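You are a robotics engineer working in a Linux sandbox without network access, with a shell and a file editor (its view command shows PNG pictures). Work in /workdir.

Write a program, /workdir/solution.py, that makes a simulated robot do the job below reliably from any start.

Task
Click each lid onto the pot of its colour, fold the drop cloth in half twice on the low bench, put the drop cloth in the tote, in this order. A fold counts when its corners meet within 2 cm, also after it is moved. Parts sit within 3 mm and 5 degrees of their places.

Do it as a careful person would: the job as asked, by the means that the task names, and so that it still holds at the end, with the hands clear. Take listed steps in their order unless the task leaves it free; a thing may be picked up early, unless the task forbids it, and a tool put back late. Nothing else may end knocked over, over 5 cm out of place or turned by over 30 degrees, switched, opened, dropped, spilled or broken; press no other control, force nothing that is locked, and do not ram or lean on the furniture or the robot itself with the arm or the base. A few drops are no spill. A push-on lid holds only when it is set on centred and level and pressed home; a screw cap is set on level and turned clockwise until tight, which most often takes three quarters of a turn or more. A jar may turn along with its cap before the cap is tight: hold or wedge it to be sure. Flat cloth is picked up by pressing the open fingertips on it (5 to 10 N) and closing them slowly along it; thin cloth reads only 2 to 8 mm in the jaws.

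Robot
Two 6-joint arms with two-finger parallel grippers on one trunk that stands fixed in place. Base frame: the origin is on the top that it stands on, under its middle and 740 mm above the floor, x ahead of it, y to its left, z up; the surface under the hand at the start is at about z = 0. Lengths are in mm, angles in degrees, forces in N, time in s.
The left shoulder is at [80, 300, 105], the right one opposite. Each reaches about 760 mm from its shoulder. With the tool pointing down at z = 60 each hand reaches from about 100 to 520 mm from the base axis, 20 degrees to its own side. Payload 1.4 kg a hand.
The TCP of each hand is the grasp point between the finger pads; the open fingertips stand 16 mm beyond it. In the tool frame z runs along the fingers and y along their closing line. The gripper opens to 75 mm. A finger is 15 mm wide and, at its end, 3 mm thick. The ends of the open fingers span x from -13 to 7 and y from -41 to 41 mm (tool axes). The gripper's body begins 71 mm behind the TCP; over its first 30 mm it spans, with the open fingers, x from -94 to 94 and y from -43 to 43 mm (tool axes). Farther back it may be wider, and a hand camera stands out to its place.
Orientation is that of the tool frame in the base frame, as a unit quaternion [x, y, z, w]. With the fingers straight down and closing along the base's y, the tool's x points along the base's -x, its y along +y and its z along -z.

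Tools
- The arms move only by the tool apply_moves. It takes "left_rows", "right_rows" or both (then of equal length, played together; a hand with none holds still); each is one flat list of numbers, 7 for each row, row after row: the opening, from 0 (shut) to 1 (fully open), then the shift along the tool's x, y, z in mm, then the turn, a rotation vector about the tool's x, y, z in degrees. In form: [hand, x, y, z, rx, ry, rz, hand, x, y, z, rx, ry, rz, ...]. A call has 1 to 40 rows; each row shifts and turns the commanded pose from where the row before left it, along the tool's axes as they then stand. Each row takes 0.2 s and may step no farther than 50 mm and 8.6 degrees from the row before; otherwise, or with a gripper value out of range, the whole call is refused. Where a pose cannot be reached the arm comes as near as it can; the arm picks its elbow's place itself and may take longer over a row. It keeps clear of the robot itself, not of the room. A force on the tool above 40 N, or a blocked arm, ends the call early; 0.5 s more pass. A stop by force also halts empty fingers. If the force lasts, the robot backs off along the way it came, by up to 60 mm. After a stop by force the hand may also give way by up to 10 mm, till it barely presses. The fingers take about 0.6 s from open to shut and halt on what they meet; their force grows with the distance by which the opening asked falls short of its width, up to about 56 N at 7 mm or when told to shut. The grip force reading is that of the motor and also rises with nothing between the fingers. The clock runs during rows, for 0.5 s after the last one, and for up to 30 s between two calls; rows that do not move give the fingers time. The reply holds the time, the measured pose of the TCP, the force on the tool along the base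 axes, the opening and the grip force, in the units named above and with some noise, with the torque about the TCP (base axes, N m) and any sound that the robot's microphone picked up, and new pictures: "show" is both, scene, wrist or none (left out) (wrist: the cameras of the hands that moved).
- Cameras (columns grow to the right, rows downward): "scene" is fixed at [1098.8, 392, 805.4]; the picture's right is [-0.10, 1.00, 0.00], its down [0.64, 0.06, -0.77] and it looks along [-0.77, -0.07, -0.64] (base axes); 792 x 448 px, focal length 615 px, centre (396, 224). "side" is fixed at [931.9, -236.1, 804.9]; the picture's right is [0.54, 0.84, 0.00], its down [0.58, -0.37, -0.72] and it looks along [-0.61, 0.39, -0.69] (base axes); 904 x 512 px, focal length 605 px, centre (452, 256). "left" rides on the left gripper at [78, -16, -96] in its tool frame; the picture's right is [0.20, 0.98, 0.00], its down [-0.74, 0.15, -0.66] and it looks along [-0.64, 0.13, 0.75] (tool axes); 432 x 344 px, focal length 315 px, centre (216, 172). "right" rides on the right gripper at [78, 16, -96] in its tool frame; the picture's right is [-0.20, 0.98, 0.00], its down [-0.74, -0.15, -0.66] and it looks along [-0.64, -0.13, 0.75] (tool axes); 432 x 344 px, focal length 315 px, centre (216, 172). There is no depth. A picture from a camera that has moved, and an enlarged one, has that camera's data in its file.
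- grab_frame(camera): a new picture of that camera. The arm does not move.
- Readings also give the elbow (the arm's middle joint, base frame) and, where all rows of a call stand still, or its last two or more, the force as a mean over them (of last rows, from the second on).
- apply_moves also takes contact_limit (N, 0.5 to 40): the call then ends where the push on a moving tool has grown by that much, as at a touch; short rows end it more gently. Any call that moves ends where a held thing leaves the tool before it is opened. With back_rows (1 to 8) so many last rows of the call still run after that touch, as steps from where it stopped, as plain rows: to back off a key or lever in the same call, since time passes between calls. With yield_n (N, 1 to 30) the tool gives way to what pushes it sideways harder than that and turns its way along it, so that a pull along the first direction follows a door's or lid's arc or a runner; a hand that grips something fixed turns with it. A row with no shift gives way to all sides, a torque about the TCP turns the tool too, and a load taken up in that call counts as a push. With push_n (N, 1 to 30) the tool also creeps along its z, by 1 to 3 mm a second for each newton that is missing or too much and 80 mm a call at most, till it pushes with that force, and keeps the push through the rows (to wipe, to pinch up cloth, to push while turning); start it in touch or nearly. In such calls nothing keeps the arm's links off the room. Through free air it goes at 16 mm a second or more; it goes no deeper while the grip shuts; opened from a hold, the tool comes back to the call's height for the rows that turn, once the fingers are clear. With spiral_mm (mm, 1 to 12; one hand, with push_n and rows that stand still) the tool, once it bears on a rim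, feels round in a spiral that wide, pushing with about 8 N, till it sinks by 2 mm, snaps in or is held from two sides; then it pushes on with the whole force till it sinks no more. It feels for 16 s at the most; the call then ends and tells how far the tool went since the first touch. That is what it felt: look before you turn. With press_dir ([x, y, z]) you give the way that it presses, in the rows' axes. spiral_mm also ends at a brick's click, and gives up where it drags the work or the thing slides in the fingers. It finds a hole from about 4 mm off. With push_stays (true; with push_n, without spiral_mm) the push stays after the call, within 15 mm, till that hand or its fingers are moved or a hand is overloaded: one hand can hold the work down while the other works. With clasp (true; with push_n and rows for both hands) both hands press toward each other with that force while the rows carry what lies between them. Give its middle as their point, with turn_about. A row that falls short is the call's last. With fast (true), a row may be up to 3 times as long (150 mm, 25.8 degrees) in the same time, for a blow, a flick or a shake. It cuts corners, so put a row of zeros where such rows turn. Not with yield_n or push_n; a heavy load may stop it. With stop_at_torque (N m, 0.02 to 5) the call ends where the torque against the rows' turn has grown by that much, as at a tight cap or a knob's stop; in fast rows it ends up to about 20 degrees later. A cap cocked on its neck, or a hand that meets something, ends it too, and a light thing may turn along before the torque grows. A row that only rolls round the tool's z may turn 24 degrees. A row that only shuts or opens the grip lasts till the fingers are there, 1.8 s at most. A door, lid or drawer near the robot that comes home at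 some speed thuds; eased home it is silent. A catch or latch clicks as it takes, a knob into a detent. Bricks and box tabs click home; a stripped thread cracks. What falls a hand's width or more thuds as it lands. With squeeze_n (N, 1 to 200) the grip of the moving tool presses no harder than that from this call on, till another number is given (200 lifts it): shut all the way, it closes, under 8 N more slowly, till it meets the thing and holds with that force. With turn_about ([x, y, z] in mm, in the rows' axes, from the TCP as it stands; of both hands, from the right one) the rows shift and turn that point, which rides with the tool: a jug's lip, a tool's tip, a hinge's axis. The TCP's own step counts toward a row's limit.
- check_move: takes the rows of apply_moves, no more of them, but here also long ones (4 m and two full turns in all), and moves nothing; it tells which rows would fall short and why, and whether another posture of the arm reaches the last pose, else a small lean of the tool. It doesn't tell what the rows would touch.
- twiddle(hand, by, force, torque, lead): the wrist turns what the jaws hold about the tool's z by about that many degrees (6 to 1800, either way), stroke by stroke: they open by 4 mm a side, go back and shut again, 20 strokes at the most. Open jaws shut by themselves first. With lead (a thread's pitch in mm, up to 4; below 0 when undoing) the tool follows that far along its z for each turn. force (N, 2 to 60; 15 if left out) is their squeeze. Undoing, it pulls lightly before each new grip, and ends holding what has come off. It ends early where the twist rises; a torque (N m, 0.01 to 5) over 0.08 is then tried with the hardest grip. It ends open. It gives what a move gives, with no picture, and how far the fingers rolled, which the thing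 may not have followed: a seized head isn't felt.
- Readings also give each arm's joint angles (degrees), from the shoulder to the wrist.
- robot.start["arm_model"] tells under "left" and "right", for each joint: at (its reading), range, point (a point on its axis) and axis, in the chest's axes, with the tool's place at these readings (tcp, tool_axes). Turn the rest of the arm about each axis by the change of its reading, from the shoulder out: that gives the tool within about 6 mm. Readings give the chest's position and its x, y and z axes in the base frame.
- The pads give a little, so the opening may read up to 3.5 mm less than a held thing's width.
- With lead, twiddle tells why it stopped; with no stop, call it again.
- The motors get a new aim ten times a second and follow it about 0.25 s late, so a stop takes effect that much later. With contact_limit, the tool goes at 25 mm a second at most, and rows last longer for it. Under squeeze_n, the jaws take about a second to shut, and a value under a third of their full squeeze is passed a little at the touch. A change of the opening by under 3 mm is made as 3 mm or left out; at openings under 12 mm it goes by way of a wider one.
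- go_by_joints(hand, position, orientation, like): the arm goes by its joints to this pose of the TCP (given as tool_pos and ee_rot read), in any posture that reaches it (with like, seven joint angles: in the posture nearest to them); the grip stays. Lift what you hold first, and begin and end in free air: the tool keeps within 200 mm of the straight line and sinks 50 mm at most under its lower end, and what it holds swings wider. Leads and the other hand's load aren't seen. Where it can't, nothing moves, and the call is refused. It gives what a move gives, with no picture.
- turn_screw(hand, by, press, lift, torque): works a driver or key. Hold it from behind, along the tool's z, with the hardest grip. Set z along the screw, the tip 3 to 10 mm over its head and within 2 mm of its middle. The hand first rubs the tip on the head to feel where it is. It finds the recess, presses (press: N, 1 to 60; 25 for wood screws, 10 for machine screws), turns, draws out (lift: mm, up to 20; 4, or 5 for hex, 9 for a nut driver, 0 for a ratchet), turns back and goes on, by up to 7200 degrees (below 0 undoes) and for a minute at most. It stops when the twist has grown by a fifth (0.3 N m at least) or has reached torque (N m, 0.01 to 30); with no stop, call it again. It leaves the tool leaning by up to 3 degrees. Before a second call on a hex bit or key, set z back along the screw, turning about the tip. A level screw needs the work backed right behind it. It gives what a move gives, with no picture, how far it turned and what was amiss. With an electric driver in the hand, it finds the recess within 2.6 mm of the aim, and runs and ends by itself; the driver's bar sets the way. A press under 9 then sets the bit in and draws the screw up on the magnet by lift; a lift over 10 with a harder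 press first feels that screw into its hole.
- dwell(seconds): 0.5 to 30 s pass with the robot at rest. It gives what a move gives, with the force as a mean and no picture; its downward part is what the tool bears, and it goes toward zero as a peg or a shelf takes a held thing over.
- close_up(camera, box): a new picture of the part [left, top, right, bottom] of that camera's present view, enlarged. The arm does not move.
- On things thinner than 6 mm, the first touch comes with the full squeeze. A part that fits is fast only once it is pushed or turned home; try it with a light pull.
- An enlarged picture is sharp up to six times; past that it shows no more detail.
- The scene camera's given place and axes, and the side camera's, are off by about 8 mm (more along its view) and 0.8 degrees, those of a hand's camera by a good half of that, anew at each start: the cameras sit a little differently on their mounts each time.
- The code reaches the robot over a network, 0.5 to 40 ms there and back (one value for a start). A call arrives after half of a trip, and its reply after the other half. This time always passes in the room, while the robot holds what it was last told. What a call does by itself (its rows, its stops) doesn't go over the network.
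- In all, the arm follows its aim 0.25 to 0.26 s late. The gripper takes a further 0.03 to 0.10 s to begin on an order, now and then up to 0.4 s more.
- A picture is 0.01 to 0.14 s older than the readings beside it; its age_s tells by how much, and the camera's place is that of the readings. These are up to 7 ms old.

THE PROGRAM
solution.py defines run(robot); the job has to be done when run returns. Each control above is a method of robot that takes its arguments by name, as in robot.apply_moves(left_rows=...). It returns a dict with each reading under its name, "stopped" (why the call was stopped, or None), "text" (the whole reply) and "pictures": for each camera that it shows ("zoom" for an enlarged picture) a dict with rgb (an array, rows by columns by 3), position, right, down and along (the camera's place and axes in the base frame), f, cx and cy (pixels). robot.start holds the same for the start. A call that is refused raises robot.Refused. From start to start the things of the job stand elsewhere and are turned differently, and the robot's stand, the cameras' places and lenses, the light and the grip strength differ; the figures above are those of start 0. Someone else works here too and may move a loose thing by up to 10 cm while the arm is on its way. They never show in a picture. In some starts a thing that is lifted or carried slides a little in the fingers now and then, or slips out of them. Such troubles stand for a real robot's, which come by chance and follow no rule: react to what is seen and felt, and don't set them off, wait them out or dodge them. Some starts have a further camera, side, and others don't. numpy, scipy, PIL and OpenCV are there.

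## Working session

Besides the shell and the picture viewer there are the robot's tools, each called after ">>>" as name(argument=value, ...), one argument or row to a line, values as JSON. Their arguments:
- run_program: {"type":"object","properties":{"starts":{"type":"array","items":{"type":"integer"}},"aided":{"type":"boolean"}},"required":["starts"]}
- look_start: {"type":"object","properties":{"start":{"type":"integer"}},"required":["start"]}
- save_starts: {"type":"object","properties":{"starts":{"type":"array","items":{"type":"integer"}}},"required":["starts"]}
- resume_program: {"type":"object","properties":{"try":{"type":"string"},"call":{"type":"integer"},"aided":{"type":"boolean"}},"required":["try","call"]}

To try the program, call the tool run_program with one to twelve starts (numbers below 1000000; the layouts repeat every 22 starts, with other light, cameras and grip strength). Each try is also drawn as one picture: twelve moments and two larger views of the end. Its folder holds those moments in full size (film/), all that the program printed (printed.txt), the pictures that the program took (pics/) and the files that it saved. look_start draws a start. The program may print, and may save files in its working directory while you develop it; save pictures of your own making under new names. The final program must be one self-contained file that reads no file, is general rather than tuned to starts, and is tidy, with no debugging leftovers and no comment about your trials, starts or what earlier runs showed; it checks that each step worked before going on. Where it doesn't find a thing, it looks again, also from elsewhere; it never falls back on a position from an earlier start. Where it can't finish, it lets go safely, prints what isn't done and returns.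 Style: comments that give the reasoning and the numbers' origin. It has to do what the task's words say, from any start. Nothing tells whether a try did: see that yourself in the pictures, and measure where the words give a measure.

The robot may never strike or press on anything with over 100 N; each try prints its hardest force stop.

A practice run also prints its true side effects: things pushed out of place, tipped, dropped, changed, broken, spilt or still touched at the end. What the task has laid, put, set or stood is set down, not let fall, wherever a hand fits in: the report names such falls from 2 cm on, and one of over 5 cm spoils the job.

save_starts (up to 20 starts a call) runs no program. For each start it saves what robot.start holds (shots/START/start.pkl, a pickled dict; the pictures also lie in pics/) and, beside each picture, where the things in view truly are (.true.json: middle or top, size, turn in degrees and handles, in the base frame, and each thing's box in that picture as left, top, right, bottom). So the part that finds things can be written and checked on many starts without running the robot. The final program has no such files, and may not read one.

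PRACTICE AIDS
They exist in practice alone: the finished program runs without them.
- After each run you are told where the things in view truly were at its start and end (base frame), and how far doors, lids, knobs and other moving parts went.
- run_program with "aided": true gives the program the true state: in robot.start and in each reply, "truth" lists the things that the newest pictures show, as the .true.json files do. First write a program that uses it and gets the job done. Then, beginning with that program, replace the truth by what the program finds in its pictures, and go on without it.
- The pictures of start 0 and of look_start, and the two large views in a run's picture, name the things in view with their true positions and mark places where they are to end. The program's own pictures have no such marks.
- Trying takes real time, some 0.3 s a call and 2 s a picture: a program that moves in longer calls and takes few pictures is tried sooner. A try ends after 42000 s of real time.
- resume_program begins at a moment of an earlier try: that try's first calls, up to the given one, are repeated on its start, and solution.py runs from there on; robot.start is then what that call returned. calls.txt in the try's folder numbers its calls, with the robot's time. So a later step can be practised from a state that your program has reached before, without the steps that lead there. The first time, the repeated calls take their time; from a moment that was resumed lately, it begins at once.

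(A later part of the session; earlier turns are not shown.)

```bash
cd /workdir; python3 dev/ov.py 117 | cut -c1-900
```

```text
== 117_start66 122 span 422 l2r r0r|164 span 497 l3N r0r|202 span 593 l3N r1r|224@416 !! the cloth was not carried through: stopped in row 7 (left|270 span 566 l3r r1r|298 span 275 l3r r2F|320@585 !! no corner of the cloth lies flat|359 span 571 l3r r1r|389 span 341 l0F r1r|427 span 550 l3F r1r|456 span 329 l3F r2F|504 put|535 nipped l0F r1F|591 patted|678@1195 !! a corner of the cloth is not to be had|741 span 290 l3N r2r|787 span 322 l0N r2r|824 span 565 l0N r2r|853 span 320 l3F r2r|892 span 547 l0F r2r|922 span 327 l0F r1F|960 put|994 nipped l3F r2F|1050 patted|1080 side l1r r1r|1083 dragged l1r r1r|1089 creep l1r r1r|1094 creep l1r r1r|1099 creep l1r r1r
== 117_start67 121 span 546 l0N r2r|151 span 342 l0N r1F|186 span 586 l0N r2F|215 span 333 l3F r2F|247 put|276 nipped l0F r1F|330 patted|357 side l3r r3r|360 dragged l3r r3r|366 creep l3r r3r|371 creep l3r r3r|376 creep l3r r3r|410 laid|487@819 !! the cloth's corners do not meet|519 span 505 l1r r3N|557 span 293 l1r r0F|579@995 !! no corner of the cloth lies flat|619 span 318 l1r r2r|656 span 465 l0r r2r|683 span 246 l0r r1F|721 span 544 l0r r2F|751 span 335 l3F r2F|783 put|837 nipped l0F r1F|896 patted|925 side l3r r3r|928 dragged l3r r3r|934 creep l3r r3r|939 creep l3r r3r|944 creep l3r r3r|976 laid|1013 squared|1047 squared|1083 squared|1118 squared|1130@1923 !! the cloth's corners do not meet
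== 117_start70 121 span 587 l2N r0N|148 span 274 l1F r0N|185 span 567 l2F r0N|214 span 331 l2F r3F|261 span 330 l2N r3F|297 span 582 l2N r0F|333@639 !! the cloth has slipped out|370 span 556 l3N r1r|473 span 301 l0F r1r|511 span 538 l3F r1r|541 span 332 l3F r2F|588 span 331 l3F r2N|623 span 589 l0F r2N|653 span 322 l0F r1F|676 put|707 nipped l3F r2F|760 patted|792 side l1r r1r|795 dragged l1r r1r|801 creep l1r r1r|806 creep l1r r1r|811 creep l1r r1r|843 laid|892 squared|954 squared|1030 squared
== 117_start72 118 span 569 l0N r2r|148 span 337 l0N r1F|168@322 !! no corner of the cloth lies flat|198@379 !! the cloth was not carried through: stopped in row 13 (rig|235 span 565 l0N r2r|263 span 294 l3F r2r|301 span 565 l0F r2r|332 span 333 l0F r1F|374 put|406 nipped l3F r2F|479 patted|559 side l0r r3r|562 dragged l0r r3r|568 creep l0r r3r|573 creep l0r r3r|578 creep l0r r3r|611 laid|647 squared|663 shoved|682 scooped l0r|685 stow l1r|690 stow l0r|701 stowed|753@1292 !! a corner of the cloth is not in sight|815 span 273 l3r r2N|852 span 550 l0N r2N|880 span 278 l0N r1F|919 span 559 l0N r2F|944@1663 !! no corner of the cloth lies flat|981 span 556 l0r r2F|1008 span 274 l0r r1F|1046 span 521 l0r r2F|1074 span 319 l3F r2F|1097 put
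== 117_start75 123 span 459 l0r r2N|145@271 !! no corner of the cloth lies flat|181 span 587 l0r r2N|208 span 289 l0r r1F|230@425 !! no corner of the cloth lies flat|263 span 516 l0r r2r|291 span 297 l3F r2r|330 span 544 l0F r2r|361 span 321 l0F r1F|387 put|417 nipped l3F r2F|472 patted|525 side l1r r2r|528 dragged l1r r2r|534 creep l1r r2r|539 creep l1r r2r|544 creep l1r r2r|576 laid|609 squared|627 shoved|644 scooped l1r|647 stow l0r|652 stow l3r|663 stowed|731 squared|755@1309 !! a corner of the cloth is not in sight|820 span 439 l1r r3N|840@1478 !! no corner of the cloth lies flat|874 span 549 l1r r3N|900 span 254 l1r r0F|922@1626 !! no corner of the cloth lies flat|956 span 396 l1r r2N|999 span 587 l0N r2N|1021@1804 !! no corner of the cloth lies flat|1065 span 542 l0N r2r|1090@1923 !! no corner of the cloth lies flat
== 117_start76 121 span 558 l0N r2r|149 span 306 l0N r1F|191@357 !! no corner of the cloth lies flat|229 span 587 l0N r2N|258 span 295 l3F r2N|296 span 591 l0F r2N|327 span 334 l0F r1F|369 put|400 nipped l3F r2F|454 patted|483 side l0r r0r|486 dragged l3r r0r|492 creep l0r r3r|497 creep l0r r3r|502 creep l0r r3r|536 laid|569 squared|602 squared|673 squared|706 squared|717@1221 !! the cloth's corners do not meet|748 span 516 l2r r0N|774 span 263 l2r r3F|814 span 522 l2r r0F|844 span 308 l1F r0F|876 put|907 nipped l2F r3F|959 patted|986 side l2r r2r|989 dragged l2r r2r|995 creep l2r r2r|1000 creep l1r r2r|1005 creep l2r r2r|1037 laid|1070 squared|1086 shoved|1102 scooped l1r|1105 stow l1r|1110 stow l1r|1121 stowed|1132@1880 RESULT []
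== 117_start78 107 span 580 l2N r0r|135 span 304 l1F r0r|171 span 569 l2F r0r|201 span 326 l2F r3F|224 put|253 nipped l1F r0F|303 patted|329 side l3r r3r|332 dragged l3r r3r|338 creep l3r r3r|343 creep l3r r3r|348 creep l3r r3r|381 laid|453 squared|480@812 !! a corner of the cloth is not in sight|563 span 272 l3r r2r|601 span 393 l3N r1r|643 span 387 l3N r2r|677 span 395 l0r r2r|724 span 562 l0r r2N|753 span 327 l3F r2N|787 span 585 l0F r2N|817 span 326 l0F r1F|840 put|869 nipped l3F r2F|922 patted|952 side l2r r2r|955 dragged l1r r2r|961 creep l2r r2r|966 creep l2r r2r|971 creep l2r r2r|1008 laid|1044 squared|1137@1943 !! a corner of the cloth is not in sight
== 117_start80 114 span 452 l2r r0N|157 span 483 l2r r1N|196 span 577 l3r r1N|225 span 316 l3r r2F|268 span 581 l3r r1N|297 span 326 l0F r1N|319@596 !! no corner of the cloth lies flat|357 span 586 l3N r1N|386 span 325 l3N r2F|408@771 !! no corner of the cloth lies flat|449 span 581 l3N r1N|470@904 !! the cloth has slipped out|481@933 !! the cloth was not carried through: out of reach|520 span 596 l3r r1N|549 span 302 l3r r2F|590 span 585 l3r r1F|621 span 336 l0F r1F|668 span 333 l0N r1F|704 span 588 l0N r2F|735 span 353 l3F r2F|772 put|802 nipped l0F r1F|873 patted|885@1667 !! the first fold's corners do not meet|924 span 577 l3r r1N|954 span 333 l3r r2F|974@1830 !! no corner of the cloth lies flat|1011 span 558 l3r r1N
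== 117_start82 105 span 599 l2N r0N|136 span 335 l1F r0N|170 span 590 l2F r0N|200 span 326 l2F r3F|203@390 !! the cloth was not carried through: stopped in row 14 (rig|240 span 541 l2F r0r|267 span 258 l1F r0r|303 span 527 l2F r0r|334 span 319 l2F r3F|357 put|386 nipped l1F r0F|439 patted|522@917 !! a corner of the cloth is not to be had|585 span 579 l1N r3N|625 span 330 l2F r3N|667 span 553 l1F r3N|697 span 320 l1F r0F|720 put|750 nipped l2F r3F|804 patted|831 side l0r r0r|834 dragged l0r r0r|840 creep l0r r0r|845 creep l0r r0r|850 creep l0r r3r|882 laid|916 squared|984 squared|1018 squared|1088@1823 !! the cloth's corners do not meet|1118 span 512 l0N r2r|1144 span 240 l3F r2r
== 117_start83 115 span 592 l2N r0N|147 span 335 l1F r0N|182 span 599 l2F r0N|214 span 336 l2F r3F|237 put|269 nipped l1F r0F|356 patted|395@718 !! a corner of the cloth is not in sight|428 span 313 l3r r2r|475 span 342 l0N r2r|513 span 589 l0N r2N|543 span 310 l3F r2N|579 span 591 l0F r2N|612 span 341 l0F r1F|635 put|668@1244 !! a corner of the cloth is not in sight|731 span 591 l2N r0N|762 span 310 l1F r0N|798 span 582 l2F r0N|829 span 302 l2N r3F|869 span 583 l2N r0F|903 span 323 l1F r0F|957 span 321 l1F r0N|991 span 578 l2F r0N|1019 span 320 l2F r3F|1042 put
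== 117_start86 124 span 529 l0r r2r|153 span 309 l0r r1F|193 span 585 l0r r2F|223 span 346 l3F r2F|271 span 344 l3N r2F|296@557 !! no corner of the cloth lies flat|332 span 567 l3N r1r|360 span 297 l0F r1r|385@728 !! no corner of the cloth lies flat|421 span 439 l3r r1r|463 span 459 l3r r0N|520 span 546 l2N r0N|547 span 285 l2N r3F|588 span 560 l2N r0F|616 span 328 l1F r0F|648 put|678 nipped l2F r3F|741 patted|789 side l2r r1r|792 dragged l2r r1r|798 creep l2r r1r|803 creep l2r r1r|808 creep l2r r1r|816@1477 !! a corner of the cloth has slipped out of the fingers|849 span 523 l3r r1r|884 span 223 l3r r2F|904@1640 !! no corner of the cloth lies flat|959 span 390 l3r r0N|1007 span 514 l2r r0N|1035 span 295 l2r r3F
== 117_start87 121 span 517 l2r r0N|149 span 311 l1F r0N|185 span 593 l2F r0N|215 span 327 l2F r3F|243 put|273 nipped l1F r0F|329 patted|362 side l3r r3r|365 dragged l3r r3r|371 creep l3r r3r|376 creep l3r r3r|381 creep l3r r3r|413 laid|446 squared|491 squared|534 squared|566 squared|578@966 !! the cloth's corners do not meet|615 span 538 l3N r1r|640@1079 !! no corner of the cloth lies flat|675 span 391 l2N r1r|709 span 537 l2N r0r|738 span 293 l1F r0r|777 span 547 l2F r0r|807 span 331 l2F r3F|835 put|870 nipped l1F r0F|923 patted|952 side l0r r0r|955 dragged l0r r3r|961 creep l0r r3r|966 creep l0r r3r|971 creep l0r r3r|1005 laid|1039 squared|1055 shoved|1072 scooped l1r|1075 stow l1r|1080 stow l1r|1090 stowed|1101@1820 RESULT []
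```

```bash
cd /workdir; ls -la --time-style=full-iso runs/117_*/printed.txt | cut -c24-120; echo "def main(robot): pass" | sh mk.sh; tail -3 solution.py; head -3 runs/117_start66/calls.txt | cut -c1-200
```

```text
t 222 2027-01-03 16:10:17.089827708 +0000 runs/117_start66/printed.txt
t 283 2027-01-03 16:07:00.379592323 +0000 runs/117_start67/printed.txt
t 221 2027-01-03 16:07:20.157835653 +0000 runs/117_start70/printed.txt
t 219 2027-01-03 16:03:54.086224856 +0000 runs/117_start72/printed.txt
t 187 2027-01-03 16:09:34.605829616 +0000 runs/117_start75/printed.txt
t 307 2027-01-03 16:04:39.941842849 +0000 runs/117_start76/printed.txt
t 284 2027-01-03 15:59:47.166360518 +0000 runs/117_start78/printed.txt
t 129 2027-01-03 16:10:39.053826721 +0000 runs/117_start80/printed.txt
t 283 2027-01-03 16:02:25.389848891 +0000 runs/117_start82/printed.txt
t 222 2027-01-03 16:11:31.822742707 +0000 runs/117_start83/printed.txt
t 159 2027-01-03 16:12:08.361822711 +0000 runs/117_start86/printed.txt
t 307 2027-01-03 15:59:27.286699360 +0000 runs/117_start87/printed.txt
    c=np.array(t[0]['own_corners'])
    note('##',text,'t=%.0f'%m.reply['clock'],c.astype(int).tolist(),'sides',norm(c-np.roll(c,-1,0)).astype(int),[(a.name[0],int(norm(c-a.tip).argmin()),int(norm(c-a.tip).min()),a.opening,'F' if a.hold.fit else 'N' if a.hold.neat else 'r') for a in m.arms if a.hold])
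def main(robot): pass
1 1.4 s apply_moves
2 3.4 s apply_moves
3 3.4 s grab_frame
```

>>> resume_program(
  try="117_start66",
  call=1,
  aided=true,
)

```text
start 66: the program ran to its end; ended at 1 s after 0 calls; force stops 0; side effects: none; picture: runs/118_start66/film.png
truly, at the start (base frame, mm): pot lid middle [405.0, -89.0, 19.0], turned 90.0 degrees; pot lid middle [483.0, -112.0, 19.0], turned 87.0 degrees; pot lid middle [245.0, -89.0, 19.0], turned 90.0 degrees; pot lid middle [325.0, -89.0, 19.0], turned 90.0 degrees; drop cloth middle [383.0, 276.0, 29.0], its own corners [[292.0, 377.0, 1.0], [366.0, 292.0, 1.0], [316.0, 182.0, 6.0], [492.0, 251.0, 2.0]], 16% lying open; low bench top [200.0, 330.0, 0.0], turned 90.0 degrees; tote top [348.0, 734.0, 4.0], turned 92.0 degrees; paint pot board middle [365.0, -35.0, 9.0], turned 90.0 degrees; paint pot strip middle [365.0, 1.0, 33.0], turned 90.0 degrees
truly, at the end (base frame, mm): pot lid middle [405.0, -89.0, 19.0], turned 90.0 degrees; pot lid middle [483.0, -112.0, 19.0], turned 87.0 degrees; pot lid middle [245.0, -89.0, 19.0], turned 90.0 degrees; pot lid middle [325.0, -89.0, 19.0], turned 90.0 degrees; drop cloth middle [383.0, 276.0, 29.0], its own corners [[292.0, 377.0, 1.0], [366.0, 292.0, 1.0], [316.0, 182.0, 6.0], [492.0, 251.0, 2.0]], 16% lying open; low bench top [200.0, 330.0, 0.0], turned 90.0 degrees; tote top [348.0, 734.0, 4.0], turned 92.0 degrees; paint pot board middle [365.0, -35.0, 9.0], turned 90.0 degrees; paint pot strip middle [365.0, 1.0, 33.0], turned 90.0 degrees
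```

```bash
cd /workdir; python3 build.py; cd dev; python3 ly2.py 117 "placed|let|measured|shut|under" | cut -c1-150 | head -230
```

```text
== 66 1914 order [0 3 2 1]
   1061 nip [30 -2 -1] 2.50 L3(31,-8,26) L4(32,-2,1)
== 67 633 order [2 1 0 3]
   342 nip [24  3  3] 2.60 L3(23,0,26) L4(23,-3,0)
   392 place [ 35 -11   9] 2.60 L1(6,-15,0) L2(14,-15,2) L3(34,-6,32) L4(34,-5,5)
   396 let None L1(6,-14,0) L2(14,-15,1) L3(4,-12,30) L4(34,-7,15)
   408 measu [16 -6] L1(18,-1,0) L2(30,-3,1) L3(2,0,8) L4(29,-1,16)
   487 shut [ 30 -10   3] 1.00 L1(22,7,0) L2(36,6,1) L3(2,7,0) L4(30,-4,10)
== 67 1620 order [2 1 0 3]
   908 nip [27 -2  3] 2.60 L3(28,8,23) L4(27,1,1)
   958 place [37 -4 11] 2.60 L1(-6,-9,0) L2(4,-10,2) L3(35,-13,33) L4(37,-8,10)
   962 let None L1(-8,-9,0) L2(1,-10,2) L3(-7,-1,20) L4(26,-9,16)
   974 measu [18 -1] L1(8,-5,0) L2(23,-2,1) L3(3,2,12) L4(28,2,19)
   989 shut [16  4  4] 2.00 L1(6,-9,0) L2(19,-5,0) L3(17,-3,6) L4(30,-3,4)
   992 under [5 4] L1(11,-10,0) L2(17,-6,2) L3(61,-6,29)
   997 place [36 -1  9] 2.00 L1(10,-9,0) L2(11,-7,2) L3(37,-7,10) L4(50,-6,7)
   1011 measu [16 -1] L1(6,-2,0) L2(5,3,0) L3(6,-3,9) L4(21,-2,18)
   1025 shut [15  3  5] 1.70 L1(-1,-4,0) L2(-3,1,1) L3(14,-3,3) L4(15,-3,7)
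   1028 under [5 1] L1(12,-6,0) L2(11,-2,0) L3(9,-5,12)
   1031 place [33  8 10] 1.70 L1(12,-6,0) L2(11,-2,0) L3(9,-5,12) L4(32,3,13)
   1045 measu [16  1] L1(8,-2,0) L2(8,3,0) L3(5,-2,11) L4(18,0,17)
   1060 shut [16 -3  4] 2.60 L1(3,-6,0) L2(2,-2,1) L3(16,-6,7) L4(18,-4,10)
   1063 under [2 2] L1(7,-6,0) L2(7,-3,0) L3(57,0,31) L4(59,2,34)
   1067 place [33  4 11] 2.60 L1(6,-2,0) L2(6,1,0) L3(31,1,13) L4(33,3,16)
   1081 measu [14  0] L1(7,-4,0) L2(6,0,0) L3(8,-3,9) L4(17,0,14)
   1095 shut [16  2  4] 0.70 L1(-2,-4,0) L2(-3,-1,1) L3(-2,-5,3) L4(11,-2,3)
   1098 under [12  1] L1(8,-9,0) L2(8,-5,0) L3(9,-9,10) L4(20,-6,14)
   1102 place [34  2  8] 0.70 L1(8,-9,0) L2(8,-5,0) L3(9,-9,9) L4(19,-6,14)
   1116 measu [13 -1] L1(7,-3,0) L2(7,1,0) L3(7,-3,9) L4(16,-1,15)
   1130 shut [25  0  4] 2.60 L1(4,-5,0) L2(4,-2,0) L3(26,-6,13) L4(27,-7,18)
== 70 1449 order [0 3 2 1]
   773 nip [24 -3 -2] 2.40 L3(26,1,17) L4(26,1,1)
   825 place [36 -9 10] 2.40 L1(6,10,0) L2(10,12,2) L3(35,-9,31) L4(36,-10,13)
   829 let None L1(3,6,0) L2(8,8,2) L3(22,-6,35) L4(36,-15,26)
   841 measu [ 4 -1] L1(9,28,0) L2(13,29,2) L3(13,5,2) L4(13,0,13)
   868 shut [27 18  1] 1.20 L1(9,31,0) L2(13,31,1) L3(9,6,1) L4(24,8,15)
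   871 under None L1(6,3,0) L2(9,3,2) L3(4,-14,10)
   876 place [35 -7  8] 1.20 L1(6,3,0) L2(9,3,2) L3(3,-7,17) L4(32,-18,23)
   890 measu [ 20 -23] L1(16,-1,0) L2(19,1,2) L3(6,-2,1) L4(24,-23,15)
   930 shut [18 -9 -2] 1.60 L1(14,-4,-1) L2(15,-2,0) L3(18,-4,7) L4(29,-22,22)
   933 under None L1(6,-1,0) L2(8,1,2) L3(40,-7,37)
   938 place [29 -7  9] 1.60 L1(6,2,0) L2(8,4,2) L3(29,-2,18) L4(36,-24,33)
   952 measu [ 20 -24] L1(18,8,0) L2(18,11,1) L3(6,1,8) L4(27,-29,15)
   1006 shut [22 -8 -2] 1.60 L1(18,1,0) L2(18,3,0) L3(21,-5,6) L4(21,-28,21)
   1009 under None L1(5,-4,0) L2(6,1,0) L3(40,-6,38)
   1014 place [ 37 -14   9] 1.60 L1(5,-4,0) L2(6,1,1) L3(37,-11,16) L4(45,-31,34)
   1028 measu [42  4] L1(21,12,0) L2(20,16,1) L3(5,2,0) L4(34,-15,13)
== 72 982 order [1 2 3 0]
   493 nip [28  4  2] 2.20 L3(31,10,3) L4(6,0,0)
   516 nip [30  5  2] 1.90 L3(32,9,3) L4(29,-3,0)
   538 nip [28  5  2] 2.20 L3(32,6,2) L4(31,-4,1)
   593 place [36 -9 10] 1.90 L1(10,-5,0) L2(9,-6,10) L3(38,-8,11) L4(40,2,7)
   597 let None L1(10,-5,0) L2(8,-7,2) L3(23,-12,13) L4(26,1,6)
   609 measu [17 13] L1(11,3,0) L2(9,1,1) L3(14,-5,13) L4(20,14,5)
   624 shut [31 10  4] 1.90 L1(4,2,0) L2(2,0,6) L3(32,-1,18) L4(34,11,8)
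   627 under [1 9] L1(8,13,0) L2(5,12,8) L3(11,5,17)
   631 place [25  0  8] 1.90 L1(8,13,0) L2(5,12,9) L3(11,4,17) L4(27,1,13)
   645 measu [10 -7] L1(12,4,0) L2(9,2,6) L3(12,-5,12) L4(13,-6,13)
   -- tote
   705 measu [ 9 -5] L1(4,-5,4) L2(4,-3,11) L3(6,-5,14) L4(10,-7,14)
== 75 949 order [0 3 2 1]
   485 nip [27 -2  0] 1.80 L3(25,-6,17) L4(26,6,11)
   507 nip [27 -1  1] 2.30 L3(25,-6,19) L4(24,4,12)
   558 place [44 -6 11] 2.30 L1(11,-1,1) L2(13,-3,3) L3(45,-2,29) L4(46,-10,23)
   562 let None L1(11,-1,0) L2(12,-4,0) L3(6,-12,1) L4(27,-12,15)
   574 measu [19 -3] L1(10,11,0) L2(11,8,0) L3(3,1,2) L4(19,-5,11)
   587 shut [34 -5  4] 1.80 L1(4,10,0) L2(4,6,0) L3(-4,1,2) L4(36,-9,13)
   590 under [2 5] L1(12,11,0) L2(12,7,0) L3(4,1,1)
   593 place [27  3 10] 1.80 L1(12,11,0) L2(12,7,0) L3(4,1,1) L4(28,-1,19)
   607 measu [7 2] L1(10,14,0) L2(10,10,0) L3(2,4,1) L4(10,0,7)
   -- tote
   667 measu [ 17 -17] L1(7,3,4) L2(10,4,6) L3(1,3,7) L4(15,-18,12)
   708 shut [ 30 -25   7] 1.60 L1(16,7,4) L2(18,7,6) L3(5,6,9) L4(33,-16,7)
   711 under [2 0] L1(16,9,4) L2(19,9,6) L3(6,7,4)
   715 place [26 -4 14] 1.60 L1(13,14,4) L2(15,14,5) L3(3,13,7) L4(28,5,13)
   729 measu [ 8 -5] L1(16,4,4) L2(18,5,6) L3(5,2,6) L4(22,-4,10)
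== 76 870 order [1 2 3 0]
   466 nip [22  0  5] 2.60 L3(28,4,3) L4(27,3,6)
   518 place [38 -3 12] 2.40 L1(32,2,0) L2(5,-6,0) L3(38,-4,13) L4(38,0,15)
   522 let None L1(32,2,0) L2(5,-5,0) L3(21,-4,17) L4(28,3,18)
   534 measu [22 -5] L1(31,8,0) L2(3,3,0) L3(16,3,18) L4(21,-2,7)
   546 shut [36 -3  6] 2.00 L1(34,6,-1) L2(8,4,0) L3(37,-6,22) L4(37,-19,5)
   549 under [ 2 -1] L1(33,4,0) L2(5,-5,6)
   553 place [28  7  9] 2.00 L1(26,10,0) L2(-3,3,6) L3(27,6,25) L4(44,-19,6)
   567 measu [27 -3] L1(33,8,0) L2(5,4,0) L3(10,6,16) L4(29,-10,7)
   579 shut [17  0  4] 1.20 L1(22,13,0) L2(-3,5,2) L3(17,7,18) L4(10,-11,8)
   582 under [ 3 -2] L1(30,3,0) L2(5,-6,0) L4(53,-16,27)
   586 place [35 -2  8] 1.20 L1(29,4,0) L2(4,-4,0) L3(33,6,22) L4(28,-20,5)
   600 measu [32  4] L1(32,8,0) L2(5,4,0) L3(13,15,19) L4(23,-1,9)
   648 shut [29  1  5] 1.70 L1(31,4,-1) L2(6,-3,7) L3(27,4,16) L4(30,-6,3)
   651 under [ 4 -1] L1(30,5,0) L2(4,-3,2) L3(53,7,42) L4(60,1,29)
   657 place [ 42 -16   6] 1.70 L1(22,-1,0) L2(-2,-10,8) L3(39,-14,18) L4(40,-7,3)
   671 measu [47 -5] L1(31,8,0) L2(5,0,0) L3(8,3,13)
   683 shut [18 -3  4] 1.50 L1(21,7,-1) L2(-4,1,2) L3(16,4,13) L4(62,9,3)
   686 under [3 1] L1(29,5,0) L2(4,-2,0)
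   690 place [ 54 -14  11] 1.50 L1(29,4,0) L2(5,-3,0) L3(53,-7,19)
   704 measu [48 19] L1(31,7,0) L2(6,0,0) L3(6,3,8)
   717 shut [61 19  5] 1.50 L1(24,5,0) L2(-1,-3,0) L3(-1,1,8) L4(61,8,2)
== 76 1705 order [0 3 1 2]
   971 nip [25 -3  4] 2.40 L3(28,3,13) L4(29,0,12)
   1019 place [40 -6 11] 2.40 L1(5,-9,0) L2(10,-12,8) L3(40,-3,21) L4(40,-4,21)
   1023 let None L1(5,-9,0) L2(9,-12,4) L3(19,-13,6) L4(3,-4,6)
   1035 measu [18 -8] L1(6,0,0) L2(9,-3,3) L3(18,-8,6) L4(4,4,5)
   1047 shut [34 -8  5] 1.90 L1(1,1,0) L2(4,-4,4) L3(32,-4,3) L4(-2,4,8)
   1050 under [3 1] L1(9,-6,0) L2(11,-9,4) L4(6,-1,6)
   1054 place [30  2  9] 1.90 L1(9,-6,0) L2(11,-9,3) L3(28,8,8) L4(6,-1,5)
   1068 measu [10  3] L1(6,0,0) L2(8,-3,3) L3(22,3,5) L4(3,5,5)
   -- tote
   1125 measu [18 -3] L1(9,-2,4) L2(13,-4,8) L3(23,1,10) L4(11,13,8)
== 78 583 order [2 1 0 3]
   314 nip [27  4  0] 2.50 L3(28,7,18) L4(27,-7,1)
   363 place [ 40 -13  12] 2.20 L1(7,1,0) L2(11,-10,0) L3(42,-19,32) L4(44,-4,12)
   367 let None L1(7,1,0) L2(11,-10,0) L3(-6,17,0) L4(39,-5,19)
   379 measu [17 -7] L1(12,-3,0) L2(17,-15,0) L3(-1,12,0) L4(25,-9,17)
   430 shut [17  9  1] 0.60 L1(2,10,0) L2(1,0,0) L3(-6,42,0) L4(17,0,13)
   433 under [16  8] L1(22,-13,0) L2(25,-24,0) L3(5,13,0)
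   437 place [ 34 -11   9] 0.40 L1(22,-13,0) L2(25,-24,0) L3(5,13,0) L4(35,-19,21)
   451 measu [3 1] L1(6,9,0) L2(6,-3,0) L3(-7,38,0) L4(8,0,14)
== 78 1665 order [0 3 2 1]
   934 nip [23  0  0] 1.90 L3(22,-5,9) L4(23,-2,10)
   987 place [ 37 -14   9] 1.90 L1(-2,-17,0) L2(12,-30,1) L3(39,-10,18) L4(39,-13,19)
   991 let None L1(-2,-16,0) L2(12,-30,1) L3(20,-21,32) L4(27,-19,28)
   1018 shut [14 -2  1] 1.60 L1(5,-7,0) L2(16,-19,1) L3(16,1,1) L4(14,-16,2)
   1021 under [-6  1] L1(4,6,0) L2(11,-9,1) L3(58,0,31) L4(47,-10,32)
   1025 place [24  4  8] 1.60 L1(4,6,0) L2(11,-9,0) L3(26,7,9) L4(16,-4,9)
== 82 1438 order [1 2 3 0]
   815 nip [26  5  0] 2.30 L3(28,-5,22) L4(28,0,1)
   864 place [ 36 -11   9] 2.30 L1(-18,50,0) L2(-42,45,6) L3(37,8,30) L4(37,-1,10)
   868 let None L1(-17,50,0) L2(-42,45,6) L3(-4,-10,2) L4(21,11,22)
   880 measu [ 46 -50] L1(27,1,0) L2(2,0,6) L3(33,-59,0) L4(49,-43,15)
   892 shut [ 62 -46   1] 2.90 L1(24,4,0) L2(-1,1,5)
   895 under [ 4 -1] L1(27,0,0) L2(2,-1,5)
   900 place [24 -2 10] 2.90 L1(21,5,0) L2(-3,5,5) L3(25,-10,10) L4(26,14,32)
   914 measu [10  4] L1(30,13,0) L2(6,15,1) L3(5,6,0) L4(11,12,16)
   962 shut [20  2  0] 1.80 L1(28,15,0) L2(7,17,3) L3(24,6,4) L4(25,19,5)
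   965 under [4 1] L1(27,2,0) L2(6,5,4) L3(57,-11,35) L4(60,5,32)
   968 place [25 -1 10] 1.80 L1(27,2,0) L2(6,5,4) L3(28,2,14) L4(32,14,15)
   982 measu [32  2] L1(31,10,0) L2(9,13,2) L3(20,5,4) L4(39,15,12)
   995 shut [18  7  0] 1.80 L1(18,10,-1) L2(-3,7,5) L3(22,4,4) L4(27,16,7)
   998 under [3 0] L1(27,1,0) L2(6,3,5)
   1002 place [24 -3  7] 1.80 L1(26,2,0) L2(5,3,5) L3(26,-6,11) L4(33,6,12)
   1016 measu [59  5] L1(34,13,0) L2(13,16,3) L3(17,5,0) L4(53,17,11)
   1088 shut [72  4  0] 1.80 L1(32,11,0) L2(11,12,5) L3(15,0,0) L4(51,11,9)
== 86 1443 order [0 3 1 2]
   753 nip [28 -5  4] 1.40 L3(29,-1,10) L4(30,-5,0)
   773 nip [32 -4  4] 2.00 L3(32,-10,17) L4(34,-4,0)
== 87 642 order [2 1 0 3]
   342 nip [22  2  1] 2.50 L3(24,-10,24) L4(25,-11,9)
   395 place [ 36 -10   9] 2.30 L1(3,-4,0) L2(13,-12,14) L3(38,4,33) L4(39,6,15)
   399 let None L1(4,-4,0) L2(9,-11,4) L3(-4,-1,0) L4(18,3,7)
   411 measu [23  2] L1(15,2,0) L2(19,-6,3) L3(7,5,0) L4(29,8,6)
   423 shut [39  0  3] 1.70 L1(7,0,0) L2(11,-8,3) L3(-1,4,6) L4(41,2,3)
   426 under [1 3] L1(13,-1,0) L2(17,-8,3) L3(5,3,0)
   430 place [29 -2  9] 1.70 L1(13,-1,0) L2(17,-8,3) L3(5,3,0) L4(31,1,8)
   444 measu [4 5] L1(10,12,0) L2(12,4,2) L3(2,16,0) L4(21,8,6)
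   467 shut [16 10  3] 2.30 L1(8,14,0) L2(10,5,1) L3(19,15,9) L4(18,3,4)
   470 under [ 5 -5] L1(8,5,0) L2(10,-5,7) L3(57,4,38) L4(58,-7,32)
   475 place [28 -9  9] 2.30 L1(7,5,0) L2(8,-4,5) L3(29,-3,15) L4(30,-14,10)
   489 measu [ 6 -4] L1(21,13,0) L2(20,3,1) L3(12,6,2) L4(14,-1,1)
   512 shut [23 -7  4] 1.90 L1(21,10,0) L2(23,0,0) L3(28,6,3) L4(25,-4,1)
   515 under [1 2] L1(16,4,0) L2(14,-6,2) L3(7,-1,1) L4(55,-6,29)
   518 place [29 -5 10] 1.90 L1(16,4,0) L2(14,-6,1) L3(7,-1,0) L4(31,-2,8)
   532 measu [10 -6] L1(23,8,0) L2(20,-2,0) L3(12,4,0) L4(16,-4,3)
   544 shut [23  2  4] 1.10 L1(16,7,0) L2(14,-3,0) L3(5,2,3) L4(26,-6,3)
   547 under [1 1] L1(17,4,0) L2(14,-6,1) L3(6,1,1) L4(58,-16,29)
   550 place [32 -3 10] 1.10 L1(17,4,0) L2(14,-6,1) L3(6,1,3) L4(34,-11,9)
   564 measu [ 6 -5] L1(16,14,0) L2(14,5,0) L3(5,11,1) L4(23,-1,4)
   578 shut [23 -4  4] 1.70 L1(11,8,0) L2(10,-2,0) L3(1,2,3) L4(26,-7,3)
== 87 1627 order [2 1 3 0]
   936 nip [26  1  1] 2.10 L3(27,-4,11) L4(28,-1,6)
   987 place [38 -6 10] 1.90 L1(9,10,0) L2(30,14,1) L3(42,2,20) L4(41,-4,16)
   991 let None L1(8,8,0) L2(29,12,2) L3(25,4,23) L4(21,1,24)
   1003 measu [1 4] L1(2,13,0) L2(23,18,1) L3(5,8,8) L4(13,-3,7)
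   1015 shut [19  2  4] 1.70 L1(-1,10,0) L2(18,11,1) L3(22,2,15) L4(6,-8,5)
   1018 under None L1(12,0,0) L2(32,5,1) L4(11,-1,11)
   1023 place [18  0  8] 1.70 L1(12,0,0) L2(31,5,1) L3(21,-1,18) L4(1,3,0)
   1037 measu [ 3 -2] L1(15,4,0) L2(36,8,1) L3(7,1,7) L4(5,8,0)
   -- tote
   1094 measu [ 8 -7] L1(-2,-8,4) L2(20,-6,5) L3(0,-9,13) L4(-6,-3,6)
```

```bash
cd /workdir/dev; python3 ly3.py 117 | cut -c1-170 | head -60; grep -h -E "pairs" ../runs/117_*/notes.txt | cut -c1-80 | tr '\n' ';'
```

```text
66:591 first  | near low[-1,-8] held[23,16] bite 12 land [-2,5,10] seen 15  | far low[0,-7] held[27,0] bite -8 land [34,12,2] seen 19
66:1050 first  | near low[3,-8] held[19,6] bite 0 land [9,1,2] seen 9  | far low[21,-11] held[8,-1] bite -2 land [-18,0,6] seen 18
67:330 first  | near low[2,-6] held[15,5] bite 0 land [9,3,2] seen 12  | far low[18,-10] held[9,2] bite 12 land [-20,3,1] seen 8
67:896 first  | near low[-3,-5] held[21,4] bite -1 land [10,1,2] seen 10  | far low[7,-13] held[18,3] bite 10 land [-13,4,6] seen 17
70:760 first  | near low[-4,-10] held[25,15] bite 5 land [3,5,2] seen 14  | far low[-7,14] held[37,-20] bite 11 land [12,-12,2] seen 20
72:479 first  | near low[8,-16] held[14,23] bite 12 land [-3,-3,10] seen 17  | far low[1,-7] held[27,-4] bite 1 land [14,15,1] seen 16
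75:472 first  | near low[1,-2] held[19,2] bite 2 land [2,1,2] seen 3  | far low[7,-7] held[22,1] bite 8 land [6,-2,5] seen 12
76:454 first  | near low[21,-8] held[-2,10] bite 0 land [-29,-5,0] seen 24  | far low[-2,-14] held[31,-4] bite -3 land [18,1,2] seen 7
76:959 first  | near low[-4,-8] held[23,12] bite 9 land [0,3,8] seen 13  | far low[12,-13] held[21,6] bite 12 land [5,-2,-1] seen 9
78:303 first  | near low[4,-1] held[18,4] bite 4 land [-3,0,1] seen 9  | far low[2,-9] held[26,5] bite 13 land [3,-1,9] seen 8
78:922 first  | near low[4,-4] held[19,5] bite 4 land [11,-1,3] seen 12  | far low[-1,-2] held[27,-3] bite 14 land [2,0,7] seen 25
80:873 first  | near low[-5,-8] held[26,15] bite 14 land [9,1,7] seen 18  | far low[14,18] held[9,-30] bite 6 land [-3,-28,6] seen 39
82:439 first  | near low[3,6] held[21,2] bite 5 land [14,-2,2] seen 16  | far low[4,2] held[28,-5] bite 16 land [0,-5,1] seen 5
82:804 first  | near low[21,-6] held[3,7] bite 26 land [-25,3,5] seen 12  | far low[7,-1] held[25,-3] bite 10 land [7,3,8] seen 7
83:356 first  | near low[3,-2] held[21,1] bite 8 land [1,-1,11] seen 7  | far low[7,-4] held[24,1] bite 13 land [5,6,6] seen 8
86:741 first  | near low[-2,-7] held[22,6] bite -1 land [13,3,2] seen 11  | far low[31,-13] held[-23,6] bite 3 land [-12,7,8] seen 15
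87:329 first  | near low[5,-5] held[18,14] bite 8 land [6,-6,11] seen 12  | far low[3,-10] held[26,12] bite 21 land [-2,3,11] seen 12
87:923 first  | near low[0,-7] held[22,6] bite -1 land [20,5,2] seen 17  | far low[31,-2] held[-31,-4] bite 0 land [-7,-5,2] seen 14
again 0 near 1 18 [4.5 1.  2. ] [12.1  3.2  3.7]
again 0 near 0 18 [2.5 0.5 5.5] [12.9  9.1  3.3]
again 1 near 1 0 [nan nan nan] [nan nan nan]
again 1 near 0 0 [nan nan nan] [nan nan nan]
592: pairs [np.float64(8.717053144701122), np.float64(18.978028995125285)];1051: pairs [np.float64(6.567523072885296), np.float64(11.028889605907235)];331: pairs [np.float64(11.740622132108388), np.float64(4.617636821370842)];897: pairs [np.float64(4.838009016034294), np.float64(17.241607376706362)];761: pairs [np.float64(6.092424861015463), np.float64(20.126940227472655)];480: pairs [np.float64(10.21799587185238), np.float64(16.05928882594377)];473: pairs [np.float64(1.9077603713044406), np.float64(7.226383390601638)];455: pairs [np.float64(12.0), np.float64(6.076563272315919)];960: pairs [np.float64(7.8208970629618655), np.float64(8.956698986578896)];304: pairs [np.float64(5.320369040032463), np.float64(8.487991264457362)];923: pairs [np.float64(4.492640687119286), np.float64(4.869059263391848)];874: pairs [np.float64(10.179776077181627), np.float64(38.687091092223284)];440: pairs [np.float64(16.48542498563755), np.float64(3.029903641903567)];805: pairs [np.float64(2.7458203195021347), np.float64(6.9873881478566195)];357: pairs [np.float64(4.470296395653261), np.float64(8.265808679663905)];742: pairs [np.float64(4.021886149098688), np.float64(15.299766221396789)];330: pairs [np.float64(6.179973502435702), np.float64(3.4936940739283098)];924: pairs [np.float64(5.652382842986497), np.float64(8.41796741273954)];
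numpy/_core/fromnumeric.py:3860: RuntimeWarning: Mean of empty slice.
  return _methods._mean(a, axis=axis, dtype=dtype,
numpy/_core/_methods.py:136: RuntimeWarning: invalid value encountered in divide
  ret = um.true_divide(
numpy/_core/_methods.py:222: RuntimeWarning: Degrees of freedom <= 0 for slice
  ret = _var(a, axis=axis, dtype=dtype, out=out, ddof=ddof,
numpy/_core/_methods.py:180: RuntimeWarning: invalid value encountered in divide
  arrmean = um.true_divide(arrmean, div, out=arrmean,
numpy/_core/_methods.py:211: RuntimeWarning: invalid value encountered in divide
  ret = um.true_divide(
```

```bash
cd /workdir; cat dev/e.sh; sh dev/e.sh 117_start72 700 755 | cut -c1-190 | head -40
```

```text
grep -E "# (placed|under|measured|let|shut|raised)|gap left|gap right|rest spread|tote gap|MAX|: (room|slid|slide|packet|rim|TROUBLE|WOULD)|!" /workdir/runs/$1/notes.txt | awk -F: -v a=${2:-0} -v b=${3:-99999} '$1>=a && $1<=b' | sed 's/\.  */ /g; s/  */ /g; s/, /,/g; s/ top [0-9.]* tip.*//' | cut -c1-170
701: ## L2 L3 L4 [[-4,1,0],[-7,1,-3],[-6,3,-10]] MAX 12
705: # measured [8.8 4.6 0 ] left tip [54.3 5.8 82.7] o 74.90 {0: [10,7,14],1: [4,5,4],2: [4,3,11],3: [6,5,14]}
705: tote gap 21.71 spread 13.58 [[9,5],[-12,-1],[2,0]]
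753: TROUBLE a corner of the cloth is not in sight 
755: ## L2 L3 L4 [[-4,0,0],[-7,0,-3],[-6,2,-10]] MAX 12
```

```bash
cd /workdir; cat > dev/r.sh <<'E'
awk -F: -v a=$2 -v b=$3 '$1>=a && $1<=b' /workdir/runs/$1/notes.txt | grep -vE ": (carry|anchor|  ## L2)" | sed 's/\.  */ /g; s/  */ /g; s/, /,/g; s/Corner//g; s/angle 90 straight//' | cut -c1-${4:-150}
E
sh dev/r.sh 117_start72 700 755 | head -40; echo; sh dev/r.sh 117_start83 355 396 | head -40
```

```text
701: ## stowed t=1174 [[391,137,15],[389,131,5],[391,130,12],[390,133,15]] sides [11 7 4 4] []
704: stack 0.90 ([389.3 123.2] in 414  0.00 hems [1.4 2.7]) expected [411.8 137.1 1 ]
705: stack 0.89 ([390.6 125 ] in 415  0.00 hems [3 2.8]) expected [389.3 123.2 1 ]
705: top fit 0.96 [95.9 95.9 95.9]
705: # measured [8.8 4.6 0 ] left tip [54.3 5.8 82.7] o 74.90 {0: [10,7,14],1: [4,5,4],2: [4,3,11],3: [6,5,14]}
705: tote gap 21.71 spread 13.58 [[9,5],[-12,-1],[2,0]]
705: match loose False third False gap 21.71
708: stack 0.39 ([411.3 123 ] in 430  0.00 hems [1.9 0.2]) expected [390.6 125 1 ]
711: stack 0.92 ([391.3 122 ] in 414  0.00 hems [2.3 2.5]) expected [390.6 125 1 ]
714: stack 0.45 ([410.5 125.1] in 428  0.00 hems [1.7 0.1]) expected [391.3 122 1 ]
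717: stack 0.92 ([391.5 121.5] in 415  0.00 hems [2 2.4]) expected [391.3 122 1 ]
720: stack 0.33 ([412.9 123.4] in 430  0.00 hems [0.6 0.1]) expected [391.5 121.5 1 ]
723: stack 0.92 ([391.5 121.8] in 415  0.00 hems [2.3 2.4]) expected [391.5 121.5 1 ]
726: stack 0.41 ([411.5 122.3] in 433  0.00 hems [1.4 0.1]) expected [391.5 121.8 1 ]
729: stack 0.92 ([391.5 122.1] in 414  0.00 hems [1.9 2.5]) expected [391.5 121.8 1 ]
729: ANEW the cloth's corners do not meet
732: stack 0.37 ([413.6 123.2] in 431  0.00 hems [0.7 0 ]) expected [390.6 125 1 ]
735: stack 0.92 ([391.3 122 ] in 414  0.00 hems [2.2 2.4]) expected [390.6 125 1 ]
738: stack 0.39 ([411.6 124 ] in 427  0.00 hems [ 0.4 -0 ]) expected [391.3 122 1 ]
741: stack 0.92 ([391.8 121.2] in 416  0.00 hems [2 2.3]) expected [391.3 122 1 ]
744: stack 0.45 ([411.8 123.2] in 435  0.00 hems [1.2 0.2]) expected [391.8 121.2 1 ]
747: stack 0.92 ([390.3 123.1] in 413  0.00 hems [2 2.5]) expected [391.8 121.2 1 ]
750: stack 0.39 ([412.3 123.1] in 434  0.00 hems [0.3 0.4]) expected [390.3 123.1 1 ]
753: stack 0.92 ([390.3 121.6] in 414  0.00 hems [1.9 2.3]) expected [390.3 123.1 1 ]
753: TROUBLE a corner of the cloth is not in sight 
755: ## trouble t=1293 [[390,137,15],[389,131,5],[391,130,12],[390,133,15]] sides [11 7 4 4] []

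356: ## patted t=647 [[295,28,7],[330,368,12],[331,369,1],[295,20,1]] sides [341 11 350 10] []
357: pairs [np.float64(4.470296395653261),np.float64(8.265808679663905)]
360: stack 0.61 ([289.5 18.4] in 41  0.00 hems [3 2.8]) expected [291.6 19.8 1 ]
360: pinch left ([289.5 18.4] in 41  0.00 hems [3 2.8]) yaw -50.59 lean 20.00
364: pressed [-3.2 1.1 -1.6] [0.2,0.2,9.2] level 4.15
367: shut [304.2 37.8 0.7] 2.20 51.90
368: # shut left tip [24 5.1 -0.3] o 2.20 {0: [25,3,11],3: [23,-7,1]}
370: behind 8.157457 of 6778
370: # raised left tip [67.5 7.6 26.6] o 2.20 {}
374: stack 0.00 ([499.1 -40.9] in 129  0.00 hems [0 0.]) expected [534.4 -5.6 1 ]
377: stack 0.43 ([537.4 25.3] in 146  0.00 hems [0 0.]) expected [534.4 -5.6 1 ]
380: stack 0.00 ([499.1 -40.9] in 129  0.00 hems [0 0.]) expected [534.4 -5.6 1 ]
383: stack 0.42 ([537.4 47.9] in 150  0.00 hems [0 0.]) expected [534.4 -5.6 1 ]
386: stack 0.00 ([499.1 -40.9] in 129  0.00 hems [0 0.]) expected [534.4 -5.6 1 ]
389: stack 0.42 ([537.4 58.7] in 149  0.00 hems [0 0.]) expected [534.4 -5.6 1 ]
392: stack 0.00 ([499.1 -40.9] in 129  0.00 hems [0 0.]) expected [534.4 -5.6 1 ]
395: stack 0.43 ([537.4 58.6] in 148  0.00 hems [0 0.]) expected [534.4 -5.6 1 ]
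395: TROUBLE a corner of the cloth is not in sight 
```

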